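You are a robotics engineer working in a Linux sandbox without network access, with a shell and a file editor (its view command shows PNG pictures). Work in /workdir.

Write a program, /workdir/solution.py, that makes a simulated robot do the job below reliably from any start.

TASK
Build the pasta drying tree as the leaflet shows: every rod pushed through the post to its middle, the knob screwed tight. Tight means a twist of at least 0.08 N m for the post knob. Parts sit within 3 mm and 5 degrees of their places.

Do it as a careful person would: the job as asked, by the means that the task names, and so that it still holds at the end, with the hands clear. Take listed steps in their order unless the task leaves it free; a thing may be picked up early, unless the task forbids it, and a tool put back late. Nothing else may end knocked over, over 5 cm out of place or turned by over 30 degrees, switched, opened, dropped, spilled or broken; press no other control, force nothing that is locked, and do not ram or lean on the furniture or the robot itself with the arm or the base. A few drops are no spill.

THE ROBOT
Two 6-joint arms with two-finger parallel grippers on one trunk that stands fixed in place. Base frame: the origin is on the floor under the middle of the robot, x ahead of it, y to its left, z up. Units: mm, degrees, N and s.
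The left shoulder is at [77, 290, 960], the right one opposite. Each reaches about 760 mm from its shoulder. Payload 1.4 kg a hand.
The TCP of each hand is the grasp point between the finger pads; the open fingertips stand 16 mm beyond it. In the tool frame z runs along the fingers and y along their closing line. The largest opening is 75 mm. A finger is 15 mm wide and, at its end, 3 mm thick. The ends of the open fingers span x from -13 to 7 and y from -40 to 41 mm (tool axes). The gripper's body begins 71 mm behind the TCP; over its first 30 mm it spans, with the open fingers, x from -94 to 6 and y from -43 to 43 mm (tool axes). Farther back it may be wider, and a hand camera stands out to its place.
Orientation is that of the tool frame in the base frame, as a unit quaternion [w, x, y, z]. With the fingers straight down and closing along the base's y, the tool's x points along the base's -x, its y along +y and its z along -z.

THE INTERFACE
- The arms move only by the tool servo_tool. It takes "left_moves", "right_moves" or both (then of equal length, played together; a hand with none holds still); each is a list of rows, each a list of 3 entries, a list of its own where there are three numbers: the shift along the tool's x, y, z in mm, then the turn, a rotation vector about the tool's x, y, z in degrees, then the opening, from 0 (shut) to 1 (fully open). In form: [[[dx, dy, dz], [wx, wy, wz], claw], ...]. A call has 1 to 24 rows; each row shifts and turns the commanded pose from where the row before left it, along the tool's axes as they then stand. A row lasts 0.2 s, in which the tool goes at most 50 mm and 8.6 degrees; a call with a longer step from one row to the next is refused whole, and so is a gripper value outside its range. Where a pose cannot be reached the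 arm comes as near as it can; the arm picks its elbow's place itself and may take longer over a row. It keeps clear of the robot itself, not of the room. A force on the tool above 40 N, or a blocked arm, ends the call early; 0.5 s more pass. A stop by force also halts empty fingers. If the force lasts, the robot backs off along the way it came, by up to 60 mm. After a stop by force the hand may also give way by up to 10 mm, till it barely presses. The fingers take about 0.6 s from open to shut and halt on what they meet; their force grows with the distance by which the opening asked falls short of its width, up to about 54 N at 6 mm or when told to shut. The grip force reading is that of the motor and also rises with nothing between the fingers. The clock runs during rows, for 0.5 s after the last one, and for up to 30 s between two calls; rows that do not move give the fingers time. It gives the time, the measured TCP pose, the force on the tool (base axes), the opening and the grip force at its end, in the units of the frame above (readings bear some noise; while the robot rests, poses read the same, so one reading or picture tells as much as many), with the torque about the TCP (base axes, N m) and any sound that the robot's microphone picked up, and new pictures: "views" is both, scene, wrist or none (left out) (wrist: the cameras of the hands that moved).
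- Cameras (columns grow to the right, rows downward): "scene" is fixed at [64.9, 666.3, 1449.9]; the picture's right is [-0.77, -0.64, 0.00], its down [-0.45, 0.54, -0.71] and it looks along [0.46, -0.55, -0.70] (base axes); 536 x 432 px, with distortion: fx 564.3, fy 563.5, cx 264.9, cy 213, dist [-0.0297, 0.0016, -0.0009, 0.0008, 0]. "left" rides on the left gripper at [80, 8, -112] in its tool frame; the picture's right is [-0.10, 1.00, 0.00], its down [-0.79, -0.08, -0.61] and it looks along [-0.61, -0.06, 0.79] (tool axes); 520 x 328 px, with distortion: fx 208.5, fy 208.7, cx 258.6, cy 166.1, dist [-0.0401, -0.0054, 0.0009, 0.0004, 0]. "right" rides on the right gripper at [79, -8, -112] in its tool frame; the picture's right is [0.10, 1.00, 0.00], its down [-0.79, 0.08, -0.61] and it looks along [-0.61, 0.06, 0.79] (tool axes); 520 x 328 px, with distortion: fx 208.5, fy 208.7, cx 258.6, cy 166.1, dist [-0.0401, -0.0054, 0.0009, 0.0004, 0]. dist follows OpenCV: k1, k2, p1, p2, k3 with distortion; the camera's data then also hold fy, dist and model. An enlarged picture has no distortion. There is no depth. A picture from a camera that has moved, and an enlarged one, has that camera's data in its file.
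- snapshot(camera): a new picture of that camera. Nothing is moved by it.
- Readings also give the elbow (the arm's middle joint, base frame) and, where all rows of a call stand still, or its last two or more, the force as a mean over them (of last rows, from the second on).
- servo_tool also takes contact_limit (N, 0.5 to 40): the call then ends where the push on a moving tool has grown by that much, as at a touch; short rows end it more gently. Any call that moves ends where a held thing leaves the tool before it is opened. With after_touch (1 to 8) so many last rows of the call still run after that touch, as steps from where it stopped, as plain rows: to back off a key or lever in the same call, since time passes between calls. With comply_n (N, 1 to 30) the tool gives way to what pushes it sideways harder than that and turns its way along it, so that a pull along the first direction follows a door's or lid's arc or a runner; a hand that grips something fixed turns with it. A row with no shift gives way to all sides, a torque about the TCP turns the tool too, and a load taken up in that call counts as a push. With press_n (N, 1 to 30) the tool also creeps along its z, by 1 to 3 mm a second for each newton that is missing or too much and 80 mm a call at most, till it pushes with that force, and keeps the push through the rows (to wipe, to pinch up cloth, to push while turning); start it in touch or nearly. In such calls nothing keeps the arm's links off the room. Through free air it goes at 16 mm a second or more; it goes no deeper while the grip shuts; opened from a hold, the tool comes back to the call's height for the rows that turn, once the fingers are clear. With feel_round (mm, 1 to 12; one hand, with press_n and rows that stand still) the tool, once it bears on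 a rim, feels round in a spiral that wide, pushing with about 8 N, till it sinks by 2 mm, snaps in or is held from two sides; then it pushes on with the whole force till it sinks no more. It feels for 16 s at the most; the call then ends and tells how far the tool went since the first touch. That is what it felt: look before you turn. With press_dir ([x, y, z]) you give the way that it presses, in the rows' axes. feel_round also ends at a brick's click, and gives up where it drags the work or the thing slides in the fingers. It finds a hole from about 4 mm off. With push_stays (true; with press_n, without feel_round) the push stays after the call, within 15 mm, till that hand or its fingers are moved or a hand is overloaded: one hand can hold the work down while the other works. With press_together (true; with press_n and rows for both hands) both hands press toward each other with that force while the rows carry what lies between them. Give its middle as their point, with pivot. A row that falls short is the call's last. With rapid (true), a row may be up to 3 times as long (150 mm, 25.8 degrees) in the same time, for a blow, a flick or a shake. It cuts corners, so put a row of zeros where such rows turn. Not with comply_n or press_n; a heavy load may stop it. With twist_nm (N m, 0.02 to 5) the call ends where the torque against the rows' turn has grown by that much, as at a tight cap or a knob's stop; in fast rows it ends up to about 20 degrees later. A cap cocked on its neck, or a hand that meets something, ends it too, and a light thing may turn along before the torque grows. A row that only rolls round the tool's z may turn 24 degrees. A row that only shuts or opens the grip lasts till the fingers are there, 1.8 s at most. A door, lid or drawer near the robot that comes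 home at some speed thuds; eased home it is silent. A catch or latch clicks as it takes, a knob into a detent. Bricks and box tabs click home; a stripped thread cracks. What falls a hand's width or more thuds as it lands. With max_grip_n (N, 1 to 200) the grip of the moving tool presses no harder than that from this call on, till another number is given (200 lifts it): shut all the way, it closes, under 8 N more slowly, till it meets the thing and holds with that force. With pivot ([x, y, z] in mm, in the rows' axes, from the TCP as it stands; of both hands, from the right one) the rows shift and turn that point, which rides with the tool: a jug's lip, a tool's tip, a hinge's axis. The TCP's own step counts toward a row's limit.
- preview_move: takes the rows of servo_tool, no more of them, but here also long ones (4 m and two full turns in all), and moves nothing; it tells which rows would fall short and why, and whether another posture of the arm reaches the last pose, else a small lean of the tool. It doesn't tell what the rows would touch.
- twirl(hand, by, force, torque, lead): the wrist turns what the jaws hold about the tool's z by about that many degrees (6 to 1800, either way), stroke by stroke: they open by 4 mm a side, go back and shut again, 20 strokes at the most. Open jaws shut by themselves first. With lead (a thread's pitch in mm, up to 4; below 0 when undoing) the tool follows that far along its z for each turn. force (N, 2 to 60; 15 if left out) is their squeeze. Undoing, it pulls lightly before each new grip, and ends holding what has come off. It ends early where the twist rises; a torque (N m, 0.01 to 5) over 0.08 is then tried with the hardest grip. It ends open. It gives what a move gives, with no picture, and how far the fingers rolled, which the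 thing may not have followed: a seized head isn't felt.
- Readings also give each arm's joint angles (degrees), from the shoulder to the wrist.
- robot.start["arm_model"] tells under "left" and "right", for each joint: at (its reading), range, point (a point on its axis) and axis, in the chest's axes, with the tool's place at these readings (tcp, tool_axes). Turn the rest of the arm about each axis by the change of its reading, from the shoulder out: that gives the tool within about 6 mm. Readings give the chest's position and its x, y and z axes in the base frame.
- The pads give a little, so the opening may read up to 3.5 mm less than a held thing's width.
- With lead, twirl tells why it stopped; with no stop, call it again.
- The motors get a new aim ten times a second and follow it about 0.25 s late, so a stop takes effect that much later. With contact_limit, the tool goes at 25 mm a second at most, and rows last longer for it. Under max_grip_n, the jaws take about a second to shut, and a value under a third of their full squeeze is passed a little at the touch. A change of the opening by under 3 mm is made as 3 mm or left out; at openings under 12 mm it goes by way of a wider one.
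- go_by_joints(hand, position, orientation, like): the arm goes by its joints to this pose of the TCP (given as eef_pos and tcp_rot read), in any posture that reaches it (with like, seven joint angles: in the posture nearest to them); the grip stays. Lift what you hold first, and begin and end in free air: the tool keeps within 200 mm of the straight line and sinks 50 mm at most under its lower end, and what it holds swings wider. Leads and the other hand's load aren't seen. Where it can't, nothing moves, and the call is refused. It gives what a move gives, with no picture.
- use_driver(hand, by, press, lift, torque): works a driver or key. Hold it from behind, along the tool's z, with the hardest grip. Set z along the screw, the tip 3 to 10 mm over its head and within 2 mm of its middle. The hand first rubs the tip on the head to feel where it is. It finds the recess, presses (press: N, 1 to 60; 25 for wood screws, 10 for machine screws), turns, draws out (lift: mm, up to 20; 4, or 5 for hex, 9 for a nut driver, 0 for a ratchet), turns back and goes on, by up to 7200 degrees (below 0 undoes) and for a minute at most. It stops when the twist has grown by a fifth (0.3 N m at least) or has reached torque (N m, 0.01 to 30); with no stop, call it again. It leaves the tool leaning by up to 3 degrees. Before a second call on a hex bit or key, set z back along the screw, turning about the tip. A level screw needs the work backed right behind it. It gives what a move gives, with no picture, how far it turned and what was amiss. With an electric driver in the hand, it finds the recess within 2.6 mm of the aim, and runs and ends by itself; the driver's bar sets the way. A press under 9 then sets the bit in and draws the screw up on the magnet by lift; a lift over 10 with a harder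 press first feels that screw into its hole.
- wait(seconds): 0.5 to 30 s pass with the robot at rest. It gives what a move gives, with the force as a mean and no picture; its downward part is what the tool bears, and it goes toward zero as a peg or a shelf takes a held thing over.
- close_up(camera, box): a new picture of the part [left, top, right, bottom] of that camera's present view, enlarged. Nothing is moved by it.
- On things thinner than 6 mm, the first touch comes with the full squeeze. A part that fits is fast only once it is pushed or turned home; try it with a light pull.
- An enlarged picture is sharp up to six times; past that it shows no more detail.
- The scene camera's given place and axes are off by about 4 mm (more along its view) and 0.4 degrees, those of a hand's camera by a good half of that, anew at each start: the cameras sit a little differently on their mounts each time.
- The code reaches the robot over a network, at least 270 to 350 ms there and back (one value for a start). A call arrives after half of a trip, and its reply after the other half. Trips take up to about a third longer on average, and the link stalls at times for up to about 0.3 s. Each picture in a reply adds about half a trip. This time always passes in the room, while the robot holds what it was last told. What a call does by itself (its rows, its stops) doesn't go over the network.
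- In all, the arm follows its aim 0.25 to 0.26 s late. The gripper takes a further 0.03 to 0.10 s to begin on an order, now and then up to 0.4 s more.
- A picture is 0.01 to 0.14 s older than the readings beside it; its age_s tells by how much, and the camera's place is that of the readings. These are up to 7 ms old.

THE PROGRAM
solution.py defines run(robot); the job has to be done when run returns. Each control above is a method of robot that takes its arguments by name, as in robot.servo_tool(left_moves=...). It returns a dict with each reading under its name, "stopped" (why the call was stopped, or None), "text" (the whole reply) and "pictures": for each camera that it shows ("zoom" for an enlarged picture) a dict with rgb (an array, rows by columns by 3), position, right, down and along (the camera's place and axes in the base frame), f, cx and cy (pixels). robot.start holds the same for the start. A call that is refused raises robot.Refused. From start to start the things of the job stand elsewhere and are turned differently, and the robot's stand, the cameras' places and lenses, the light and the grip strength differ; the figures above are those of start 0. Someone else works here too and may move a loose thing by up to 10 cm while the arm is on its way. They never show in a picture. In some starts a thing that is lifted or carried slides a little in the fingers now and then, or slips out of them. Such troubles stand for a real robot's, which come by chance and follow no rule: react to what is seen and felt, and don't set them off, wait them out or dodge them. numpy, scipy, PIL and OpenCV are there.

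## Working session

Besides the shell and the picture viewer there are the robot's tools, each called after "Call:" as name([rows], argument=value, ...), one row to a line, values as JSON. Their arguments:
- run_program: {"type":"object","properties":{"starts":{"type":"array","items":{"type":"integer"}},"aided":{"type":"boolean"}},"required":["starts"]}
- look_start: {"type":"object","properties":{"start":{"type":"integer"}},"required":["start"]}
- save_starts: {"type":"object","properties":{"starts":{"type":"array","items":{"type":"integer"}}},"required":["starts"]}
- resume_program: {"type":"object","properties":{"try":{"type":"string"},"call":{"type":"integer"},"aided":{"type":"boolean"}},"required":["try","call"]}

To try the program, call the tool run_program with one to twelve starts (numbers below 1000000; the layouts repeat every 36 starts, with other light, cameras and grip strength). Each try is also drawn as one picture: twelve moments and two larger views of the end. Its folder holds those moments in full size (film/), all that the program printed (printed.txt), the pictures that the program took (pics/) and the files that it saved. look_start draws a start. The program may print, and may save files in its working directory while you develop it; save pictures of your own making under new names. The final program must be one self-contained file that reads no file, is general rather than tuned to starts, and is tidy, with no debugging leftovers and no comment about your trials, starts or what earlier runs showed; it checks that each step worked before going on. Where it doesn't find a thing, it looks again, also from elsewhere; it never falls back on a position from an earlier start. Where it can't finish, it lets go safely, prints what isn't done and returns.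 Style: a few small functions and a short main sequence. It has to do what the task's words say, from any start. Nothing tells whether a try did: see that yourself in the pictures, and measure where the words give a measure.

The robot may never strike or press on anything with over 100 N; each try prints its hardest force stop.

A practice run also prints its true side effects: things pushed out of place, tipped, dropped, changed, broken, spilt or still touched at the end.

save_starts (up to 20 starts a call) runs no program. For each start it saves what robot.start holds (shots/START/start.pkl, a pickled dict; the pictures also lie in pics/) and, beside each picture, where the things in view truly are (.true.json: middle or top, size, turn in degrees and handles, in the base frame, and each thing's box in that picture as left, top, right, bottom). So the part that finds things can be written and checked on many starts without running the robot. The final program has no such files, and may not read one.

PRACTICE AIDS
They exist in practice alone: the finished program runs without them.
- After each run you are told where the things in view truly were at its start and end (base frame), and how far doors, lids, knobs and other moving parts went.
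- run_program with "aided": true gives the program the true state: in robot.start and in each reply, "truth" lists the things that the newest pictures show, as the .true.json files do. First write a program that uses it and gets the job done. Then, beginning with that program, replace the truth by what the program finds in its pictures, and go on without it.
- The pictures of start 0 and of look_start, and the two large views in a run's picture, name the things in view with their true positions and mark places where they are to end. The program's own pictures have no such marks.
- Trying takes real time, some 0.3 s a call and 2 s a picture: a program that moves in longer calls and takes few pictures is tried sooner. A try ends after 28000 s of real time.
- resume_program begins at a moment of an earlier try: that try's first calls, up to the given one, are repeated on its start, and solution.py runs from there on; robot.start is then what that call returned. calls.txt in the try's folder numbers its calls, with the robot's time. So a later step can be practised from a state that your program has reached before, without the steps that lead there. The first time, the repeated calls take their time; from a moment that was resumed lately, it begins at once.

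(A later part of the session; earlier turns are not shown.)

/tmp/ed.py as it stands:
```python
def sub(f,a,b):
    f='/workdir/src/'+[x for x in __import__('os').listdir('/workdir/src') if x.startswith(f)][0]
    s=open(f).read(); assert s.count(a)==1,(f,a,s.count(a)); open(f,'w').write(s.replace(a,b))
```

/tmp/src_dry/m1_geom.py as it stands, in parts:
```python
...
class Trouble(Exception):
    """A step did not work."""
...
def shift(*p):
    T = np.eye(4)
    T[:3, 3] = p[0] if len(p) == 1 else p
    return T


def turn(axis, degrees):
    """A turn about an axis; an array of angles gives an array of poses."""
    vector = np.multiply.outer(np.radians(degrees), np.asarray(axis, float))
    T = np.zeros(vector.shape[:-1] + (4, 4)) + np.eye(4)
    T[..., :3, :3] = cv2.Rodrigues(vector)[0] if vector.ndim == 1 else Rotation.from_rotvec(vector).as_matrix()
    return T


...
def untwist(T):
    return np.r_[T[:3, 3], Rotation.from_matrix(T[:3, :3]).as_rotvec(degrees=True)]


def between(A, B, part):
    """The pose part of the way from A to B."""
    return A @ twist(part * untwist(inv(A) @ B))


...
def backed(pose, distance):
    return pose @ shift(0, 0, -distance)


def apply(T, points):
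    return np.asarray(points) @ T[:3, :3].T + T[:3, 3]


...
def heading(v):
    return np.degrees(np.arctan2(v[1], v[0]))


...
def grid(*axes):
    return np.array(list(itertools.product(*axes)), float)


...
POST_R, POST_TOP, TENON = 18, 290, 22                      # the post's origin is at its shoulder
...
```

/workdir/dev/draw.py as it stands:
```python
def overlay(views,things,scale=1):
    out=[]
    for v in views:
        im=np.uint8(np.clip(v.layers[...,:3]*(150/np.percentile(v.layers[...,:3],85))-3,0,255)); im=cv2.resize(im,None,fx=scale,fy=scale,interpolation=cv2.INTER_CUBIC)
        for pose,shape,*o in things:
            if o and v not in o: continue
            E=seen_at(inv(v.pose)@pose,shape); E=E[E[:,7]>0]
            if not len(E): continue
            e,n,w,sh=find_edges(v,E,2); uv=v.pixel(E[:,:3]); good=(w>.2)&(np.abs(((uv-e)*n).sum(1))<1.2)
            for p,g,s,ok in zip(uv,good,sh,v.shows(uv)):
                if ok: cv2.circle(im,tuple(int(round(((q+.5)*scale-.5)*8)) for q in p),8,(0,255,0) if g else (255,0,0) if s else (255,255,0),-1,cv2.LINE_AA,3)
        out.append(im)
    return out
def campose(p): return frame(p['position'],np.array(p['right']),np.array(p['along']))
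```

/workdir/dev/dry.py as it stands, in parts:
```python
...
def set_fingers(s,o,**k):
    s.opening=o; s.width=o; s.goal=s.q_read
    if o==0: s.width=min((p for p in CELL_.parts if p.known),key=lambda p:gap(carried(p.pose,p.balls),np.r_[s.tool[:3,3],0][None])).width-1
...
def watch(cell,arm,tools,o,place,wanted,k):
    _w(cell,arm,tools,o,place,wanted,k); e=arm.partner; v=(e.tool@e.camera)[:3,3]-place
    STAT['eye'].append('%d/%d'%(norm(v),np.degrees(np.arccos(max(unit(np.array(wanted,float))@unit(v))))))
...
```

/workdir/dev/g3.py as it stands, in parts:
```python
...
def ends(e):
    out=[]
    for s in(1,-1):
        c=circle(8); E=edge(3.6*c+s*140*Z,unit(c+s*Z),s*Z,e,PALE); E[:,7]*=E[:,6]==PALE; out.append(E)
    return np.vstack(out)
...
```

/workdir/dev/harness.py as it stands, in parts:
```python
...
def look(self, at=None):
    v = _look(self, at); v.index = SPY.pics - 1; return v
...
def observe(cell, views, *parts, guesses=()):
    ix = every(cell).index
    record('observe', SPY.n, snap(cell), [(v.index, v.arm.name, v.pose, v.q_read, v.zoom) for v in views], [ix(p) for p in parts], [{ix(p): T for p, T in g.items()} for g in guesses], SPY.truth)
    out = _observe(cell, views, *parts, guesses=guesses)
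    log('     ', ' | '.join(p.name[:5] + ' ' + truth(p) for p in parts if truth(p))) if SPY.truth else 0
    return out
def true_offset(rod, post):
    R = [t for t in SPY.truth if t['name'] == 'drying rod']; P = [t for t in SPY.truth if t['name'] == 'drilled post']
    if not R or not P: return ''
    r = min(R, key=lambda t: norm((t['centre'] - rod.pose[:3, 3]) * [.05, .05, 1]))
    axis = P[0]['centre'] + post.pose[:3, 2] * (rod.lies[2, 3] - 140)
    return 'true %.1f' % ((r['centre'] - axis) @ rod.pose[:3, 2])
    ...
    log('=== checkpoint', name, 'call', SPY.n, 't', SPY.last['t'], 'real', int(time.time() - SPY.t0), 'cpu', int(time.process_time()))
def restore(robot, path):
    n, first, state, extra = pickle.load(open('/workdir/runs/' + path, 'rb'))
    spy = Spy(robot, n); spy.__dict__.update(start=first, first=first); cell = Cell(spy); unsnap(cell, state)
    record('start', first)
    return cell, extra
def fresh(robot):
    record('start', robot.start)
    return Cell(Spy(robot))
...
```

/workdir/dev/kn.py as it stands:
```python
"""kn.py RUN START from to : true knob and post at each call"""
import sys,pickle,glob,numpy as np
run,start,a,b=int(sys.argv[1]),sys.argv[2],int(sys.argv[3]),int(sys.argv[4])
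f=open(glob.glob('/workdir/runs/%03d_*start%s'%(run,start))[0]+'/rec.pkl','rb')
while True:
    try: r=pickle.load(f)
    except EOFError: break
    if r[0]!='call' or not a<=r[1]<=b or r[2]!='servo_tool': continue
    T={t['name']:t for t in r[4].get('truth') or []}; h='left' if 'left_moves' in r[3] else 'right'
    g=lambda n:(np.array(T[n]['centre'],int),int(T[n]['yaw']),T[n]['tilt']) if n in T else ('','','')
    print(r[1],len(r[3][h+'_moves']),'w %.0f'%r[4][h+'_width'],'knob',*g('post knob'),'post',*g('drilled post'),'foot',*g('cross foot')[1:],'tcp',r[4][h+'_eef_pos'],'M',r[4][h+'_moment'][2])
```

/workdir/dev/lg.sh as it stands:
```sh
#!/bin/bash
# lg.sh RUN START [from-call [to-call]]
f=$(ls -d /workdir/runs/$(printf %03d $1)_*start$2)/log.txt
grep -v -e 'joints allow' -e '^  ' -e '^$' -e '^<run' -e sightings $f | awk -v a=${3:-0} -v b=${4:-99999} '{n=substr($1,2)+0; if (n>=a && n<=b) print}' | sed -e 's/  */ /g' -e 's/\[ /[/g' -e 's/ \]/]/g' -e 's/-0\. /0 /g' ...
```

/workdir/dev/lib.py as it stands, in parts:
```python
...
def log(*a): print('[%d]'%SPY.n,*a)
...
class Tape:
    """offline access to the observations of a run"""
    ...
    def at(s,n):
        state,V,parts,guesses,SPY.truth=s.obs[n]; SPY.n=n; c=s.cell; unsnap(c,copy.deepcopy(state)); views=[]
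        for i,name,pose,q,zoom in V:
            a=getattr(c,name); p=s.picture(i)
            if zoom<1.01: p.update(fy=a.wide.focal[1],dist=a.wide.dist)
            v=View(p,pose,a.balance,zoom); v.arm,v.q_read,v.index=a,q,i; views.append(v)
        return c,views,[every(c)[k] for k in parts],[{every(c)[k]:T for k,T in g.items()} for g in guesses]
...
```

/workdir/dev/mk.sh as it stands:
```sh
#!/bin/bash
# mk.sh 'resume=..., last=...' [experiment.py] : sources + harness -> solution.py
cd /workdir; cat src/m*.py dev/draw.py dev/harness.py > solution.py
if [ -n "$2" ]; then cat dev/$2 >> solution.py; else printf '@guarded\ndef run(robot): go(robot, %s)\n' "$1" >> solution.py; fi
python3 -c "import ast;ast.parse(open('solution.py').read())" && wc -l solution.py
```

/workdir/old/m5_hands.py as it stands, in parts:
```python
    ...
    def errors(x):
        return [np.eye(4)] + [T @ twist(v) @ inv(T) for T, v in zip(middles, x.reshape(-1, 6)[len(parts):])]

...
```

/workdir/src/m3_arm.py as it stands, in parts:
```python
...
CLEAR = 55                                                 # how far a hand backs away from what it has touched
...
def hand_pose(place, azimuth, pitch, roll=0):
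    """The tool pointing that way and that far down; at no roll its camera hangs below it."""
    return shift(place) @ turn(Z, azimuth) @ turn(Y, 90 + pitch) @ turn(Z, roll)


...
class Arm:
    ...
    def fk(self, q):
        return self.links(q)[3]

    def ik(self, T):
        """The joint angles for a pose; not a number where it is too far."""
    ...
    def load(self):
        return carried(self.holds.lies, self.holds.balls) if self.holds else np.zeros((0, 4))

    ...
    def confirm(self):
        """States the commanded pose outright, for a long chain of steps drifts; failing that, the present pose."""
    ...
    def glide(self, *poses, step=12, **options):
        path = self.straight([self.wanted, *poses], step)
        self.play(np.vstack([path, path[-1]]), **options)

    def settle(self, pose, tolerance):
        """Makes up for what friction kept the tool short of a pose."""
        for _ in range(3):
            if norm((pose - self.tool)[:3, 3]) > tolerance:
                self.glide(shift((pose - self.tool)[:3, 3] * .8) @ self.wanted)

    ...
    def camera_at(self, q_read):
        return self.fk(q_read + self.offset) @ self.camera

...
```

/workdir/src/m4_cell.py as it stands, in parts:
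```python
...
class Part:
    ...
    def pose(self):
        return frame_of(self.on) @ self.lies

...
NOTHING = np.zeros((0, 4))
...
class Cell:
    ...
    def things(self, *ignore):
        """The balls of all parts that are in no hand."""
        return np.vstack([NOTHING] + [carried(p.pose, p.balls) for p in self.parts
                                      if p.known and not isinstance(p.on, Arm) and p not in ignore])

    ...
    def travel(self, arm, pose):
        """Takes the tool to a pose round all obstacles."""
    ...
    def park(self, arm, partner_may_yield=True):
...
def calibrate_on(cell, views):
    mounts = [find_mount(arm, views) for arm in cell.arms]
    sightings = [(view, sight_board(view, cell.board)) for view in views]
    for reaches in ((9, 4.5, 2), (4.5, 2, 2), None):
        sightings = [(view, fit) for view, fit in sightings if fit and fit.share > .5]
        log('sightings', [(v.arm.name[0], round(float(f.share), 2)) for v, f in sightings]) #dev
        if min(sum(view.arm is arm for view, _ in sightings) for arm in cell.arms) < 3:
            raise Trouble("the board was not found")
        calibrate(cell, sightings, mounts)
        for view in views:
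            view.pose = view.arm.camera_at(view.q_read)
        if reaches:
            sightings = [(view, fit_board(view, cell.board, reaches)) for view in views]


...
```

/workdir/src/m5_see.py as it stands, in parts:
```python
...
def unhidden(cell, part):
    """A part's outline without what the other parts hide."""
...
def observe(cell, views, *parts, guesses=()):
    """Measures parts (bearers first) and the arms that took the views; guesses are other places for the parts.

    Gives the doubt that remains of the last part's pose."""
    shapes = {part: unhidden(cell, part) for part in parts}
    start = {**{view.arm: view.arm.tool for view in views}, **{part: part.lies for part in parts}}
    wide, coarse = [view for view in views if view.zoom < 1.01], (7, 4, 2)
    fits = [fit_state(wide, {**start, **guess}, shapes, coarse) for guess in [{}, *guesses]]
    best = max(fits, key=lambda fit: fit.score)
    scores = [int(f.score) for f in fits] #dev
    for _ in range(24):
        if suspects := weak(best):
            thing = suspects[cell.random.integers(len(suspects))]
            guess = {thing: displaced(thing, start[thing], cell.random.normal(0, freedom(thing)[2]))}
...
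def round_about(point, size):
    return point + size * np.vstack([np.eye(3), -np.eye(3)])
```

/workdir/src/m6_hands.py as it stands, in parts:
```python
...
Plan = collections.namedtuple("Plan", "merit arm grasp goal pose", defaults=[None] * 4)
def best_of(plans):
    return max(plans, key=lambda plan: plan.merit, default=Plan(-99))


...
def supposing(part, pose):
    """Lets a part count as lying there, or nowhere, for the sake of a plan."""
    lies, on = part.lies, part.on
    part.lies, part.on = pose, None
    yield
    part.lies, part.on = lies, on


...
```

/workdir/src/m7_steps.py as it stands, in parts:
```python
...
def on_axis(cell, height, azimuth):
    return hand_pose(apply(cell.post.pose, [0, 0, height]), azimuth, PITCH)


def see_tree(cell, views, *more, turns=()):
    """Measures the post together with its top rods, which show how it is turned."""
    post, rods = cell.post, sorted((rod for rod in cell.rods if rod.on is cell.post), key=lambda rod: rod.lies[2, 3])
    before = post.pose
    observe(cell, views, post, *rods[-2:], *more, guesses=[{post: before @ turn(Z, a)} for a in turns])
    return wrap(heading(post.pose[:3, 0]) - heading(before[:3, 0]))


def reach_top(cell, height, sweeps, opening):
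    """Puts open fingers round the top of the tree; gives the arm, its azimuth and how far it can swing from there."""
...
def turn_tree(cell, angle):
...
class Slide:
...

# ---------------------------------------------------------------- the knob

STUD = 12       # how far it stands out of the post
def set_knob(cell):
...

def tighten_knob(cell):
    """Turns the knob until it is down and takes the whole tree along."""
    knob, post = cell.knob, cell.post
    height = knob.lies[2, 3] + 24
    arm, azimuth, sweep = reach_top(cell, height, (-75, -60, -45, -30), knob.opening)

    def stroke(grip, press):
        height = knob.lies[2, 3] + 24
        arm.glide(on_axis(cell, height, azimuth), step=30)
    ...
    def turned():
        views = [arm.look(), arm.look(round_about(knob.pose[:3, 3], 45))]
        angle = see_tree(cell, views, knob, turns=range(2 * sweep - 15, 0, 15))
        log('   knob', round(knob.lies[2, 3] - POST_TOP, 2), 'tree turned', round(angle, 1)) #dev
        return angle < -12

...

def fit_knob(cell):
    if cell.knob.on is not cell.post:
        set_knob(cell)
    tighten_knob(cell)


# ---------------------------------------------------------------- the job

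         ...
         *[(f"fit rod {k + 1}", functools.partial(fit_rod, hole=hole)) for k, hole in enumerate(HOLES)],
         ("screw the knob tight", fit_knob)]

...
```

```bash
cd /workdir; cp -r src old/src_035; cat dev/ed.py; python3 - <<'E'
exec(open('dev/ed.py').read())
s=open('src/m7_steps.py').read()
a=s.index('def tighten_knob(cell):'); b=s.index('def fit_knob(cell):')
new='''class Swing:
    """A hand that swings to and fro round the knob. Looks keep it on the axis, for rocking the post shifts the rods."""

    def __init__(self, cell):
        self.cell, self.knob, height = cell, cell.knob, cell.knob.lies[2, 3] + 24
        self.arm, azimuth, self.sweep = reach_top(cell, height, (-75, -60, -45, -30), self.knob.opening)
        self.ends = [self.arm.ik(on_axis(cell, height, azimuth + a)) for a in (0, self.sweep)]
        self.errors = [np.inf, np.inf]

    def go(self, share, press=0):
        self.arm.press = np.zeros(3), -press * Z
        self.arm.glide(between(*map(self.arm.fk, self.ends), share), step=24)
        self.arm.press = None

    def mend(self, end):
        """Corrects the end at which the open hand stands; tells how far the tree has turned."""
        arm, knob = self.arm, self.knob
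        views = [arm.look(), arm.look(round_about(knob.pose[:3, 3], 45))]
        angle = see_tree(self.cell, views, knob, turns=range(end * self.sweep, 0, 15))
        error = apply(knob.pose, [0, 0, 24 - .5 * end]) - arm.tool[:3, 3]
        self.errors[end] = norm(error)
        self.ends[end] = arm.ik(shift(error * (1 if norm(error) > 1.5 else .6)) @ arm.fk(self.ends[end]))
        log('   knob', end, round(knob.lies[2, 3] - POST_TOP, 2), 'error', error, 'tree turned', round(angle, 1)) #dev
        return angle

    def grip(self):
        """Swings with open fingers until both ends are true, then grips the knob."""
        for k in range(8):
            self.go(0)
            self.mend(0)
            if max(self.errors) < 1.2 + .3 * k:
                return self.arm.set_fingers(0, max_grip_n=25)
            self.go(1)
            self.mend(1)
        raise Trouble("the hand does not stay on the knob")


def tighten_knob(cell):
    """Turns the knob until it is down and drags the whole tree round, even while the hand bears down on it."""
    knob, swing, press, down = cell.knob, Swing(cell), 0, False
    arm = swing.arm
    for _ in range(int(360 * (knob.lies[2, 3] - POST_TOP + 2.5) / -swing.sweep)):
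        swing.grip()
        for share in np.linspace(0, 1, swing.sweep // -15 + 1)[1:] if down else [1]:
            swing.go(share, press)
            if down and see_tree(cell, [arm.look()], turns=(-8, -16)) < -7:
                log('   dragged', press) #dev
                if press:
                    arm.set_fingers(knob.opening)
                    return arm.glide(backed(arm.tool, CLEAR))
                press = 5
        arm.set_fingers(knob.width + 13)
        down |= swing.mend(1) < -7 or knob.lies[2, 3] < POST_TOP + 1.8
    raise Trouble("the knob does not get tight")


'''
open('src/m7_steps.py','w').write(s[:a]+new+s[b:])
sub('m7','''# ---------------------------------------------------------------- the knob
''','''def stray(rod):
    """How far a rod in the post lies off its middle."""
    return rod.lies[:2, 3] @ rod.lies[:2, 2]


def measure_rods(cell):
    post, views = cell.post, []
    for eye in cell.arms:
        watch(cell, eye.partner, [], 0, apply(post.pose, [0, 0, 200]), [(-.7, .7 * eye.side, .4)], NOTHING)
        views += [eye.look()] + [eye.look(round_about(apply(post.pose, [0, 0, z]), 45)) for z in (160, 240)]
    see_tree(cell, views)
    for rod in cell.rods:
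        guesses = [{rod: rod.lies @ shift(0, 0, d)} for d in (-24, -16, -8, 8, 16, 24)]
        doubt = observe(cell, views, post, rod, guesses=guesses)[2]
        log('   rod at', round(rod.lies[2, 3]), 'stray', round(stray(rod), 1), '+- %.2f' % doubt, true_offset(rod, post)) #dev


def end_grasp(cell, rod):
    """The best plan for taking a rod in the post by one of its ends."""
    plans = []
    for arm, (end, pitch, roll) in itertools.product(cell.arms, grid((1, -1), range(0, 121, 15), (0, 180))):
        tool = hand_pose(apply(rod.pose, [0, 0, 126 * end]), heading(-end * rod.pose[:3, 2]), pitch, roll)
        merit = cell.merit(arm, [tool, backed(tool, CLEAR)], cell.things(rod), rod.opening)
        plans.append(Plan(merit, arm, inv(rod.pose) @ tool))
    return best_of(plans)


def trim_rod(cell, rod):
    """Moves a rod that has crept back to its middle; turns the tree first where no hand reaches its ends."""
    def ease(angle):
        with supposing(post, post.pose @ turn(Z, angle)):
            return min(end_grasp(cell, rod).merit, 8) - abs(angle) / 15

    post, error = cell.post, stray(rod)
    turn_tree(cell, max(range(-90, 91, 30), key=ease))
    plan = end_grasp(cell, rod)
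    if plan.merit <= 0:
        raise Trouble("the rod's ends are out of reach")
    arm = plan.arm
    log('trim', round(rod.lies[2, 3]), round(error, 1), arm.name, round(plan.merit, 1), untwist(rod.pose @ plan.grasp)) #dev
    cell.park(arm.partner)
    arm.opening = rod.opening
    cell.travel(arm, backed(rod.pose @ plan.grasp, CLEAR))
    for distance in (24, 0):
        observe(cell, [arm.look()], post, rod)
        arm.glide(backed(rod.pose @ plan.grasp, distance), step=6)
    arm.settle(rod.pose @ plan.grasp, 1)
    arm.set_fingers(0, max_grip_n=6)
    move, start = shift(-error * rod.pose[:3, 2]), arm.tool
    arm.glide(move @ arm.wanted, step=1)
    arm.settle(move @ start, .7)
    log('   moved', (arm.tool - start)[:3, 3] @ rod.pose[:3, :3]) #dev
    rod.lies = backed(rod.lies, stray(rod))
    arm.set_fingers(rod.opening)
    arm.glide(backed(arm.tool, CLEAR))


def true_rods(cell, limit):
    """Sees to it that no rod is more than so far off its middle."""
    for _ in range(4):
        measure_rods(cell)
        crept = [rod for rod in cell.rods if abs(stray(rod)) > limit]
        if not crept:
            return
        for rod in crept:
            trim_rod(cell, rod)
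    raise Trouble("the rods do not stay at their middles")


# ---------------------------------------------------------------- the knob
''')
sub('m7','''         ("screw the knob tight", fit_knob)]''','''         ("check the rods", functools.partial(true_rods, limit=1.8)), ("screw the knob tight", fit_knob),
         ("check the rods again", functools.partial(true_rods, limit=2.3))]''')
sub('m5','''    shapes = {part: unhidden(cell, part) for part in parts}
''','''    for view in views:
        view.pose = view.arm.camera_at(view.q_read)
    shapes = {part: unhidden(cell, part) for part in parts}
''')
sub('m7','''    if cell.knob.on is not cell.post:
        set_knob(cell)
    tighten_knob(cell)
''','''    if cell.knob.on is not cell.post:
        set_knob(cell)
    tighten_knob(cell)
    if cell.knob.lies[2, 3] > POST_TOP + 2.5:
        raise Trouble("the knob is stuck above the post")
''')
E
cat > /tmp/t1.py <<'E'
exec(open('/workdir/dev/lib.py').read())
t=Tape(35,4); n=max(k for k in t.obs if k<=925); c,v,p,g=t.at(n)
rods=sorted(c.rods,key=lambda r:r.lies[2,3]); P=c.post.lies
for x,y in ((300,0),(330,-30),(360,45),(400,0),(460,45)):
    c.board=shift(x+40,y-20,752); 
    out=[]
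    for a in range(0,180,30):
        c.post.lies=shift(x,y,P[2,3])@turn(Z,a)
        with supposing(c.knob,None): out.append([int(end_grasp(c,r).merit) for r in rods])
    print(x,y,*out)
E
time python3 /tmp/t1.py
```

```text
def sub(f,a,b):
    f='/workdir/src/'+[x for x in __import__('os').listdir('/workdir/src') if x.startswith(f)][0]
    s=open(f).read(); assert s.count(a)==1,(f,a,s.count(a)); open(f,'w').write(s.replace(a,b))
300 0 [-47, 24, -29, -28, -48, 29, 31, -99] [-47, 8, 24, -54, 8, -56, 16, -99] [16, -35, 24, -54, 22, -56, -16, -99] [24, -38, -27, -28, 30, -47, -18, 29] [18, -35, -47, 24, -50, 3, -27, 11] [-47, 8, -55, 25, -51, 18, -27, -19]
330 -30 [-23, 25, -17, -15, -48, 32, 23, -10] [-47, 13, 24, -54, 21, -11, 28, -99] [18, -8, 26, -54, 13, -56, 16, -65] [25, -26, -14, -15, 32, -56, -18, 20] [24, -37, -20, 24, -14, 17, -27, 23] [-8, 9, -46, 30, -51, 8, -27, 13]
360 45 [-9, 22, 10, 12, -22, 30, 32, -84] [4, 14, 30, -46, 32, 1, 4, -99] [24, -39, 26, -26, 27, -56, 32, -5] [24, -8, 13, 12, 29, -20, -83, 32] [24, 0, -45, 32, 6, 32, -99, 0] [-19, 15, 0, 25, -51, 26, -4, 32]
400 0 [-10, 23, 24, 24, 6, 32, 31, -4] [7, 22, 25, 0, 32, 32, 18, -46] [24, -12, 30, -19, 22, -39, 32, 32] [24, 2, 24, 24, 32, 1, -3, 31] [24, -12, 4, 25, 32, 32, -45, 12] [8, 20, 0, 30, 0, 21, 32, 32]
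460 45 [19, 21, 27, 28, 32, 30, 32, 32] [24, 32, 29, 25, 32, 32, 5, 18] [28, 17, 26, 24, 24, 29, 32, 32] [24, 8, 24, 31, 30, 32, 32, 32] [31, 25, 26, 29, 32, 32, 23, 0] [24, 31, 25, 26, 25, 24, 32, 32]
real	0m9.676s
user	0m9.631s
sys	0m0.126s
```

```bash
cd /workdir; python3 - <<'E'
exec(open('dev/ed.py').read())
sub('m7','''    plans = []
    for arm, (end, pitch, roll) in itertools.product(cell.arms, grid((1, -1), range(0, 121, 15), (0, 180))):
        tool = hand_pose(apply(rod.pose, [0, 0, 126 * end]), heading(-end * rod.pose[:3, 2]), pitch, roll)
        merit = cell.merit(arm, [tool, backed(tool, CLEAR)], cell.things(rod), rod.opening)
        plans.append(Plan(merit, arm, inv(rod.pose) @ tool))
    return best_of(plans)
''','''    plans, obstacles = [], cell.things(rod)
    for end, pitch, roll, spin in grid((1, -1), range(0, 121, 15), (0, 180), (0, -25, 25, -50, 50)):
        from_above = hand_pose(apply(rod.pose, [0, 0, 126 * end]), heading(-end * rod.pose[:3, 2]), pitch, roll)
        grasp = turn(Z, spin) @ inv(rod.pose) @ from_above
        for arm in cell.arms:
            merit = cell.merit(arm, [backed(rod.pose @ grasp, d) for d in (0, CLEAR)], obstacles, rod.opening)
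            plans.append(Plan(merit * (1 - abs(spin) / 80), arm, grasp))
    return best_of(plan for plan in plans if plan.merit > 0)
''')
sub('m7','''    def ease(angle):
        with supposing(post, post.pose @ turn(Z, angle)):
            return min(end_grasp(cell, rod).merit, 8) - abs(angle) / 15

    post, error = cell.post, stray(rod)
    turn_tree(cell, max(range(-90, 91, 30), key=ease))
''','''    def serves(angle):
        with supposing(post, post.pose @ turn(Z, angle)):
            return end_grasp(cell, rod).merit > 3

    post, error = cell.post, stray(rod)
    turn_tree(cell, next(filter(serves, sorted(range(-80, 81, 20), key=abs)), 0))
''')
E
time python3 /tmp/t1.py
```

```text
300 0 [1, 24, 15, 9, 13, 29, 31, 12] [13, 13, 24, 6, 15, 16, 22, 12] [22, 8, 24, 7, 22, 13, 12, 12] [24, 0, 10, 12, 30, 14, 13, 29] [18, 10, 4, 24, 14, 12, 9, 22] [12, 21, 6, 25, 9, 22, 12, 12]
330 -30 [-99, 25, 15, 9, 13, 32, 23, 12] [10, 13, 24, 3, 21, 16, 28, 12] [22, 5, 26, 6, 22, 11, 21, 12] [25, -99, 10, 12, 32, 12, 12, 20] [24, 8, 4, 24, 13, 17, 8, 23] [10, 22, 6, 30, 9, 22, 12, 18]
360 45 [-99, 22, 10, 12, 15, 30, 32, 12] [7, 14, 30, 4, 32, 14, 22, 12] [24, 7, 26, -99, 27, 9, 32, 14] [24, -99, 13, 12, 29, 13, 12, 32] [24, 6, 4, 32, 14, 32, 12, 19] [8, 15, 0, 25, 9, 26, 17, 32]
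400 0 [0, 23, 24, 24, 20, 32, 31, 15] [7, 22, 25, 13, 32, 32, 22, 12] [24, 12, 30, 9, 22, 13, 32, 32] [24, 2, 24, 24, 32, 21, 18, 31] [24, 6, 13, 25, 32, 32, 12, 22] [12, 20, 7, 30, 7, 22, 32, 32]
460 45 [19, 21, 27, 28, 32, 30, 32, 32] [24, 32, 29, 25, 32, 32, 22, 22] [28, 17, 26, 24, 24, 29, 32, 32] [24, 8, 24, 31, 30, 32, 32, 32] [31, 25, 26, 29, 32, 32, 23, 18] [24, 31, 25, 26, 25, 24, 32, 32]
real	0m34.602s
user	0m34.707s
sys	0m0.060s
```

```bash
cd /workdir; python3 - <<'E'
s=open('dev/harness.py').read()
s=s.replace('''def restore(robot, path):
''','''def restore(robot, path):
    if ' ' in path:
        def miss(p):
            arms = pickle.load(open('/workdir/runs/' + p, 'rb'))[2][0]
            return sum(norm(a['as_read'][:3, 3] - robot.start[a['name'] + '_eef_pos']) for a in arms)
        path = min(path.split(), key=miss); print('resumed', path)
''')
open('dev/harness.py','w').write(s)
E
dev/mk.sh 'resume="035_start4/ck_13.pkl 035_start1/ck_13.pkl 035_start3/ck_13.pkl"'
```

```text
2188 solution.py
```

Call:
resume_program(try="035_start4", call=925, aided=true)

```text
start 4: the program ran to its end; ended at 2579 s after 647 calls; force stops 0; side effects: none; picture: runs/036_start4/film.png
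truly, at the start (base frame, mm): lower foot middle [532.0, -47.0, 764.0], turned 106.0 degrees; cross foot middle [458.0, 103.0, 764.0], turned -178.0 degrees; drilled post middle [622.0, -14.0, 774.0], turned -138.0 degrees; drying rod middle [486.0, 337.0, 765.0], turned 0.0 degrees; drying rod middle [485.0, 297.0, 765.0], turned 0.0 degrees; drying rod middle [485.0, 257.0, 765.0], turned 0.0 degrees; drying rod middle [483.0, -213.0, 765.0], turned 0.0 degrees; drying rod middle [483.0, -253.0, 765.0], turned 0.0 degrees; drying rod middle [483.0, -293.0, 765.0], turned 0.0 degrees; drying rod middle [482.0, -333.0, 765.0], turned 0.0 degrees; drying rod middle [482.0, -373.0, 765.0], turned 0.0 degrees; post knob middle [301.0, -122.0, 759.0], turned -26.0 degrees; dowel board middle [484.0, -18.0, 757.0], turned -90.0 degrees
truly, at the end (base frame, mm): lower foot middle [403.0, 3.0, 764.0], turned 175.0 degrees; cross foot middle [403.0, 3.0, 764.0], turned 86.0 degrees; drilled post middle [403.0, 3.0, 916.0], turned -5.0 degrees; drying rod middle [404.0, 3.0, 985.0], turned 18.0 degrees; drying rod middle [402.0, 2.0, 945.0], turned -140.0 degrees; drying rod middle [404.0, 3.0, 905.0], turned -5.0 degrees; drying rod middle [403.0, 1.0, 925.0], turned 84.0 degrees; drying rod middle [404.0, 2.0, 965.0], turned -51.0 degrees; drying rod middle [403.0, 1.0, 1005.0], turned -73.0 degrees; drying rod middle [403.0, 3.0, 1025.0], turned -118.0 degrees; drying rod middle [405.0, 2.0, 1045.0], turned -27.0 degrees; post knob middle [403.0, 3.0, 1085.0], turned -83.0 degrees
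resumed 035_start4/ck_13.pkl
```

```bash
cd /workdir; dev/lg.sh 36 4 | grep -E "rod at|trim|moved|STEP|TROUBLE|dragged|reach_top|checkpoint" | cut -c1-120; dev/lg.sh 36 4 | grep -E "knob [01] " | sed -e 's/tree turned//' -e 's/error//' -e 's/knob//' | paste - - | cut -c1-110
```

```text
[925] === checkpoint 13 call 925 t 1517.3 real 0 cpu 0
[925] === STEP 13 check the rods
[936] rod at 150 stray 1.2 +- 0.13 true 1.0
[936] rod at 190 stray -0.2 +- 0.14 true -0.0
[936] rod at 230 stray -0.7 +- 0.12 true -0.0
[936] rod at 250 stray 0.2 +- 0.12 true 1.0
[936] rod at 270 stray 1.6 +- 0.15 true 2.1
[936] rod at 130 stray 2.1 +- 0.16 true 2.2
[936] rod at 170 stray -1.1 +- 0.17 true -1.4
[936] rod at 210 stray 3.8 +- 0.12 true 3.6
[936] trim 130 2.1 left 10.4 [290.9 -31.8 906 -174.5 -25.3 -23]
[953] moved [0.5 -1.1 -3]
[955] trim 210 3.8 right 32.5 [314 -78.9 986 -46.1 128.4 19.1]
[972] moved [0.3 -0.2 -4]
[984] rod at 150 stray 1.1 +- 0.16 true 1.0
[984] rod at 190 stray -0.1 +- 0.12 true -0.0
[984] rod at 230 stray -0.8 +- 0.12 true -0.0
[984] rod at 250 stray 0.3 +- 0.12 true 1.0
[984] rod at 270 stray 1.6 +- 0.14 true 2.1
[984] rod at 130 stray -0.4 +- 0.16 true -1.0
[984] rod at 170 stray -1.5 +- 0.14 true -1.4
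[984] rod at 210 stray -0.4 +- 0.11 true -0.6
[984] === checkpoint 14 call 984 t 1625.6 real 61 cpu 14
[984] === STEP 14 screw the knob tight
[1021] reach_top right 75 -75 8.9
[1554] dragged 0
[1556] dragged 5
[1558] === checkpoint 15 call 1558 t 2552.0 real 582 cpu 59
[1558] === STEP 15 check the rods again
[1568] rod at 150 stray 1.6 +- 0.16 true 2.0
[1568] rod at 190 stray -1.3 +- 0.10 true -1.4
[1568] rod at 230 stray -1.6 +- 0.12 true -1.9
[1568] rod at 250 stray 0.2 +- 0.11 true 0.0
[1568] rod at 270 stray -2.0 +- 0.11 true -2.2
[1568] rod at 130 stray -0.6 +- 0.11 true -1.0
[1568] rod at 170 stray -1.3 +- 0.10 true -1.4
[1568] rod at 210 stray -1.0 +- 0.09 true -1.0
[1568] === checkpoint 16 call 1568 t 2564.9 real 594 cpu 65
[1032]  0 6.65  [-3.6 -1.1 6.2]  0.4	[1035]  1 6.63  [-2.1 -1 4.5]  -0.3
[1038]  0 6.66  [2.5 -0.5 -1.6]  -0.0	[1041]  1 6.48  [0.3 0.7 -0.4]  0.0
[1044]  0 6.63  [-0.5 0.3 0.1]  0.0	[1049]  1 6.37  [0.1 -1.4 0.4]  0.1
[1052]  0 6.44  [0.2 -0.3 0.1]  -0.2	[1055]  1 6.32  [-0.1 0.6 0]  -0.1
[1058]  0 6.43  [-1.2 0.5 0.6]  0.2	[1063]  1 6.15  [0.4 -0.6 -0.1]  -0.2
[1066]  0 6.17  [0.3 -0.2 -0.4]  0.1	[1071]  1 5.94  [0.5 -1.2 -1]  -0.3
[1074]  0 5.85  [0.1 0.2 -1.9]  0.2	[1077]  1 5.95  [-0.8 1.7 -0.6]  -0.1
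[1080]  0 5.97  [0.7 -1.5 0.5]  0.0	[1083]  1 6.06  [0.3 -0.4 1.2]  0.2
[1086]  0 5.98  [0.3 1 -0.4]  -0.2	[1091]  1 5.71  [0 -0.7 -1.1]  -0.2
[1094]  0 5.76  [-0.5 -0.3 0.5]  0.2	[1097]  1 5.9  [0 -0.4 1.6]  0.2
[1100]  0 5.76  [-0.1 0.4 0.8]  -0.1	[1103]  1 5.71  [-0.3 0.1 -1]  -0.2
[1106]  0 5.71  [-0.3 -0.7 0.5]  0.3	[1111]  1 5.41  [0 -0.2 -0.3]  -0.2
[1114]  0 5.55  [0.3 1.3 0.2]  -0.5	[1117]  1 5.41  [-0.8 1 -0.7]  0.4
[1120]  0 5.58  [0.3 0.5 0.5]  -0.2	[1125]  1 5.32  [0.8 -2.2 1.1]  0.4
[1128]  0 5.27  [0.2 -1.7 -1.2]  -0.2	[1131]  1 5.22  [0.7 1.8 -0.7]  0.3
[1134]  0 5.35  [0.4 0.5 0.5]  -0.3	[1137]  1 5.32  [-1 0.1 0]  0.3
[1140]  0 5.32  [-0.4 -0.9 -0.5]  -0.3	[1145]  1 4.97  [-0.9 -1.6 -1.3]  0.2
[1148]  0 5.06  [-0.2 0.6 -0.9]  -0.3	[1151]  1 5.22  [0.5 1.6 0.4]  0.4
[1154]  0 5.09  [-0.4 -0.6 -0.4]  -0.1	[1157]  1 5.02  [-0.8 -0.6 0]  -0.0
[1160]  0 5.13  [-0.4 0.3 0.5]  -0.2	[1165]  1 4.92  [0.5 -0.8 0]  0.1
[1168]  0 4.82  [0.5 0.6 -0.7]  0.1	[1173]  1 4.72  [0.9 -1.1 -1.4]  -0.0
[1176]  0 4.69  [-0.4 -0.3 -0.4]  0.3	[1179]  1 4.76  [-0.4 0.5 0.9]  -0.2
[1182]  0 4.73  [0 0.1 1.1]  0.1	[1187]  1 4.5  [-0.1 0.2 0.3]  -0.2
[1190]  0 4.46  [-0.6 0 -0.1]  -0.3	[1195]  1 4.31  [-0.7 0.2 0.5]  0.2
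[1198]  0 4.29  [0.2 -0.1 -0.8]  -0.2	[1203]  1 4.1  [0.6 -0.9 -1.5]  0.1
[1206]  0 4.07  [-0.5 -0.4 -0.5]  0.2	[1209]  1 4.15  [-2.4 2.2 0.7]  -0.1
[1212]  0 4.13  [-0.1 -0.5 0.4]  0.2	[1215]  1 4.1  [1.3 -0.5 0.7]  -0.2
[1218]  0 4.1  [0 0.7 -0.3]  -0.1	[1223]  1 3.89  [1 -0.8 -1.6]  0.2
[1226]  0 3.94  [-0.1 0.6 -0.4]  -0.4	[1229]  1 3.93  [-0.3 1.1 1.3]  0.3
[1232]  0 3.95  [0.4 -0.1 0.2]  -0.2	[1235]  1 3.89  [-0.8 -0.1 0.2]  0.2
[1238]  0 3.95  [-0.6 0.3 1.1]  -0.2	[1243]  1 3.72  [-0.1 -0.9 0.1]  0.3
[1246]  0 3.68  [-0.2 -0.8 -0.8]  -0.3	[1251]  1 3.53  [-1.2 0.1 -1.6]  0.2
[1254]  0 3.5  [-0.3 0.1 -0.9]  -0.2	[1257]  1 3.56  [1.7 0.6 2.1]  0.3
[1260]  0 3.52  [0.8 0.6 -0.1]  -0.3	[1263]  1 3.49  [-1 0.2 -1.8]  0.1
[1266]  0 3.5  [0.4 -0.3 0.9]  -0.1	[1269]  1 3.52  [-0.4 -0.4 0.3]  0.3
[1272]  0 3.5  [-0.5 -0.2 -0.7]  -0.3	[1277]  1 3.32  [-0.3 -0.9 -2.7]  0.1
[1280]  0 3.26  [-0.3 0.9 -1.3]  0.0	[1283]  1 3.34  [1.3 2 2.9]  0.1
[1286]  0 3.31  [0.1 -0.1 0.3]  -0.1	[1289]  1 3.22  [-1.1 -0.9 -0.1]  -0.0
[1292]  0 3.3  [0.6 -0.3 0.7]  0.1	[1297]  1 2.93  [0 -1.4 2.3]  0.0
[1300]  0 2.99  [-0.8 -1.6 -0.7]  0.1	[1303]  1 2.78  [-2 0.9 -3.8]  -0.1
[1306]  0 3.08  [0.5 0.9 0.7]  0.0	[1309]  1 2.87  [0.6 0.1 0.5]  0.0
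[1312]  0 2.95  [-0.1 0.3 0]  -0.2	[1317]  1 2.72  [-0.3 -0.8 -0.9]  -0.0
[1320]  0 2.78  [0.1 -0.2 -0.1]  0.0	[1323]  1 2.72  [0.6 0.8 0.5]  0.1
[1326]  0 2.78  [0 -0.2 -0.3]  -0.1	[1331]  1 2.48  [0.4 -1.6 -0.9]  0.2
[1334]  0 2.68  [-0.5 -0.2 -0.6]  -0.1	[1337]  1 2.49  [0.4 0.8 0.8]  0.1
[1340]  0 2.68  [0.5 0.5 0.2]  -0.1	[1345]  1 2.3  [-0.1 -0.7 -1.2]  -0.1
[1348]  0 2.43  [-0.4 -0.9 -0.8]  -0.1	[1351]  1 2.29  [0.9 0.2 0.6]  0.0
[1354]  0 2.37  [0 -0.6 0.3]  0.1	[1359]  1 2.1  [-0.6 -0.1 -0.9]  -0.1
[1362]  0 2.11  [-0.5 0 -0.6]  -0.0	[1367]  1 1.89  [-1.1 -0.1 -1.9]  0.1
[1370]  0 1.97  [0.8 0.8 -1.1]  0.1	[1373]  1 1.98  [1 0.4 2.5]  -0.1
[1376]  0 1.96  [-0.1 -0.8 0.7]  0.2	[1379]  1 1.89  [-0.2 -0.3 -1.1]  -0.1
[1382]  0 2.07  [-0.7 -1.3 0.2]  -0.2	[1387]  1 1.57  [-2.2 -1.3 -5.4]  0.1
[1390]  0 1.78  [0.4 1.5 -0.6]  -0.2	[1393]  1 1.94  [2.3 2.1 5.8]  0.4
[1396]  0 1.85  [-0.3 -0.6 0.1]  -0.0	[1399]  1 1.69  [-0.4 -0.9 0.5]  -0.2
[1402]  0 1.93  [-0.6 0.2 0.1]  -0.2	[1416]  1 1.46  [-0.6 -2 -3]  0.2
[1419]  0 1.54  [0.6 0 0.2]  0.2	[1422]  1 1.63  [0.3 1.6 2.5]  0.0
[1425]  0 1.6  [-0.9 -0.7 0.1]  -0.1	[1428]  1 1.44  [-0.2 0.4 -0.9]  -0.1
[1431]  0 1.58  [0.4 -0.5 -0.5]  0.3	[1445]  1 1.29  [-1.2 -1.3 -2.3]  -0.2
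[1448]  0 1.43  [-0.8 0.5 -0.3]  -0.3	[1451]  1 1.32  [0.6 2.1 2.1]  0.3
[1454]  0 1.42  [0.2 -0.7 0.1]  0.2	[1457]  1 1.2  [0.1 -1.7 -0.3]  -0.0
[1460]  0 1.45  [-0.6 0.8 -0.3]  -0.3	[1474]  1 1.1  [0.4 -0.1 -2.2]  0.0
[1477]  0 1.08  [0.8 -0.2 -0.5]  -0.3	[1480]  1 1.17  [-0.1 0.9 2.9]  0.1
[1483]  0 1.22  [1.4 0.3 0]  -0.4	[1486]  1 0.97  [-0.2 -0.3 -0.9]  0.3
[1489]  0 1.21  [-0.6 -0.2 -0.1]  -0.2	[1503]  1 0.82  [-0.9 -0.3 -4.4]  -0.4
[1506]  0 1.0  [-0.3 -0.2 -0.9]  -0.1	[1509]  1 0.99  [1.5 1 4.2]  0.3
[1512]  0 0.96  [-0.2 0.1 0.2]  -0.0	[1515]  1 0.8  [0 -1.5 -0.5]  -0.1
[1518]  0 1.0  [-0.4 -0.6 0]  -0.1	[1532]  1 0.61  [-1.3 -0.4 -4.9]  -0.2
[1535]  0 0.73  [0 0.3 0.1]  0.2	[1538]  1 0.82  [1.8 1.7 5.1]  0.1
[1541]  0 0.75  [0.2 1 -0.9]  -0.3	[1544]  1 0.6  [-0.3 -0.6 -0.4]  0.1
[1547]  0 0.74  [0.7 -0.6 -0.2]  -0.1	
```

```bash
cd /workdir; python3 dev/kn.py 36 4 1379 1430 | cut -c1-140; python3 dev/kn.py 36 4 1547 1558 | cut -c1-140
```

```text
1380 14 w 46 knob [ 408    3 1087] 61 0 post [408   3 916] 17 0 foot 108 0 tcp [406.9, 0.4, 1094.2] M -0.05
1383 3 w 33 knob [ 409    4 1087] 61 0 post [408   4 916] 17 0 foot 108 0 tcp [407.5, 2.5, 1095.7] M 0.05
1384 14 w 33 knob [ 407    4 1086] -14 0 post [407   4 916] 17 0 foot 108 0 tcp [409.5, 3.0, 1093.1] M 0.04
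1385 3 w 47 knob [ 408    3 1086] -14 0 post [408   3 916] 17 0 foot 108 0 tcp [410.5, 3.5, 1096.5] M 0.02
1388 14 w 47 knob [ 408    3 1086] -14 0 post [408   3 916] 17 0 foot 108 0 tcp [405.4, -2.5, 1094.8] M 0.01
1391 14 w 47 knob [ 408    3 1086] -14 0 post [408   3 916] 17 0 foot 108 0 tcp [406.3, 1.4, 1085.4] M 0.02
1394 14 w 47 knob [ 408    3 1086] -14 0 post [408   3 916] 17 0 foot 108 0 tcp [406.4, -0.3, 1094.2] M -0.05
1397 14 w 47 knob [ 408    3 1086] -14 0 post [408   3 916] 17 0 foot 108 0 tcp [408.3, 4.0, 1090.5] M 0.04
1400 14 w 47 knob [ 408    3 1086] -14 0 post [408   3 916] 17 0 foot 108 0 tcp [406.8, -1.0, 1094.3] M -0.04
1403 3 w 33 knob [ 408    3 1086] -14 0 post [408   3 916] 17 0 foot 108 0 tcp [407.0, -0.5, 1095.3] M 0.03
1404 4 w 33 knob [ 407    4 1086] -29 0 post [408   3 916] 17 0 foot 108 0 tcp [405.1, 1.6, 1095.1] M 0.07
1406 4 w 33 knob [ 406    3 1086] -44 0 post [407   3 916] 17 0 foot 108 0 tcp [404.9, 1.6, 1094.8] M 0.06
1408 4 w 33 knob [ 407    4 1086] -59 0 post [407   4 916] 17 0 foot 108 0 tcp [406.2, 3.0, 1093.6] M 0.04
1410 4 w 33 knob [ 407    5 1086] -73 0 post [408   4 916] 17 0 foot 108 0 tcp [407.6, 4.0, 1093.1] M 0.02
1412 4 w 33 knob [ 408    5 1086] -89 0 post [408   4 916] 17 0 foot 108 0 tcp [408.5, 4.0, 1092.3] M 0.04
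1414 3 w 47 knob [ 408    3 1086] -89 0 post [408   3 916] 17 0 foot 108 0 tcp [408.8, 4.6, 1094.1] M -0.01
1417 14 w 47 knob [ 408    3 1086] -89 0 post [408   3 916] 17 0 foot 108 0 tcp [405.6, -0.7, 1093.9] M -0.02
1420 14 w 47 knob [ 408    3 1086] -89 0 post [408   3 916] 17 0 foot 108 0 tcp [408.1, 1.5, 1088.7] M 0.05
1423 14 w 47 knob [ 408    3 1086] -89 0 post [408   3 916] 17 0 foot 108 0 tcp [406.7, -0.0, 1094.0] M -0.04
1426 14 w 47 knob [ 408    3 1086] -89 0 post [408   3 916] 17 0 foot 108 0 tcp [408.2, 2.6, 1091.8] M -0.01
1429 14 w 47 knob [ 408    3 1086] -89 0 post [408   3 916] 17 0 foot 108 0 tcp [405.8, -0.6, 1094.5] M 0.01
1548 3 w 33 knob [ 407    4 1085] -27 0 post [407   4 916] 17 0 foot 108 0 tcp [405.8, 2.0, 1095.5] M 0.0
1549 4 w 32 knob [ 406    3 1085] -41 0 post [407   3 916] 17 0 foot 108 0 tcp [404.7, 2.1, 1095.5] M 0.09
1551 4 w 33 knob [ 405    3 1085] -56 0 post [407   3 916] 16 0 foot 108 0 tcp [405.1, 2.1, 1094.9] M 0.17
1553 4 w 33 knob [ 404    3 1085] -71 0 post [405   2 916] 7 0 foot 99 0 tcp [405.1, 2.7, 1093.7] M 0.18
1555 5 w 32 knob [ 404    5 1085] -84 1 post [403   4 916] -6 1 foot 86 0 tcp [405.4, 5.0, 1091.9] M 0.3
1557 3 w 54 knob [ 403    3 1085] -83 0 post [403   3 916] -5 0 foot 86 0 tcp [405.9, 4.9, 1093.2] M -0.03
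1558 6 w 54 knob [ 403    3 1085] -83 0 post [403   3 916] -5 0 foot 86 0 tcp [367.1, -7.0, 1133.1] M 0.04
```

```bash
cd /workdir; python3 - <<'E'
exec(open('dev/ed.py').read())
sub('m7','''(1 if norm(error) > 1.5 else .6)''','''(1 if norm(error) > 2.5 else .5)''')
sub('m7','''        for k in range(8):
            self.go(0)
            self.mend(0)
            if max(self.errors) < 1.2 + .3 * k:''','''        for k in range(8):
            self.arm.confirm()
            self.go(0)
            self.mend(0)
            if max(self.errors) < 2 + .3 * k:''')
E
dev/mk.sh 'resume="035_start4/ck_13.pkl 035_start1/ck_13.pkl 035_start3/ck_13.pkl"'
```

```text
2189 solution.py
```

Call:
resume_program(try="035_start4", call=925, aided=true)

```text
start 4: the program ran to its end; ended at 2308 s after 477 calls; force stops 0; side effects: none; picture: runs/037_start4/film.png
truly, at the start (base frame, mm): lower foot middle [532.0, -47.0, 764.0], turned 106.0 degrees; cross foot middle [458.0, 103.0, 764.0], turned -178.0 degrees; drilled post middle [622.0, -14.0, 774.0], turned -138.0 degrees; drying rod middle [486.0, 337.0, 765.0], turned 0.0 degrees; drying rod middle [485.0, 297.0, 765.0], turned 0.0 degrees; drying rod middle [485.0, 257.0, 765.0], turned 0.0 degrees; drying rod middle [483.0, -213.0, 765.0], turned 0.0 degrees; drying rod middle [483.0, -253.0, 765.0], turned 0.0 degrees; drying rod middle [483.0, -293.0, 765.0], turned 0.0 degrees; drying rod middle [482.0, -333.0, 765.0], turned 0.0 degrees; drying rod middle [482.0, -373.0, 765.0], turned 0.0 degrees; post knob middle [301.0, -122.0, 759.0], turned -26.0 degrees; dowel board middle [484.0, -18.0, 757.0], turned -90.0 degrees
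truly, at the end (base frame, mm): lower foot middle [404.0, 9.0, 764.0], turned 166.0 degrees; cross foot middle [405.0, 9.0, 764.0], turned 77.0 degrees; drilled post middle [405.0, 9.0, 916.0], turned -15.0 degrees; drying rod middle [406.0, 9.0, 985.0], turned 8.0 degrees; drying rod middle [404.0, 8.0, 945.0], turned -150.0 degrees; drying rod middle [404.0, 9.0, 905.0], turned -14.0 degrees; drying rod middle [405.0, 10.0, 925.0], turned 75.0 degrees; drying rod middle [405.0, 8.0, 965.0], turned -60.0 degrees; drying rod middle [405.0, 7.0, 1005.0], turned -83.0 degrees; drying rod middle [405.0, 9.0, 1025.0], turned -127.0 degrees; drying rod middle [405.0, 9.0, 1045.0], turned -37.0 degrees; post knob middle [405.0, 9.0, 1085.0], turned -93.0 degrees
resumed 035_start4/ck_13.pkl
```

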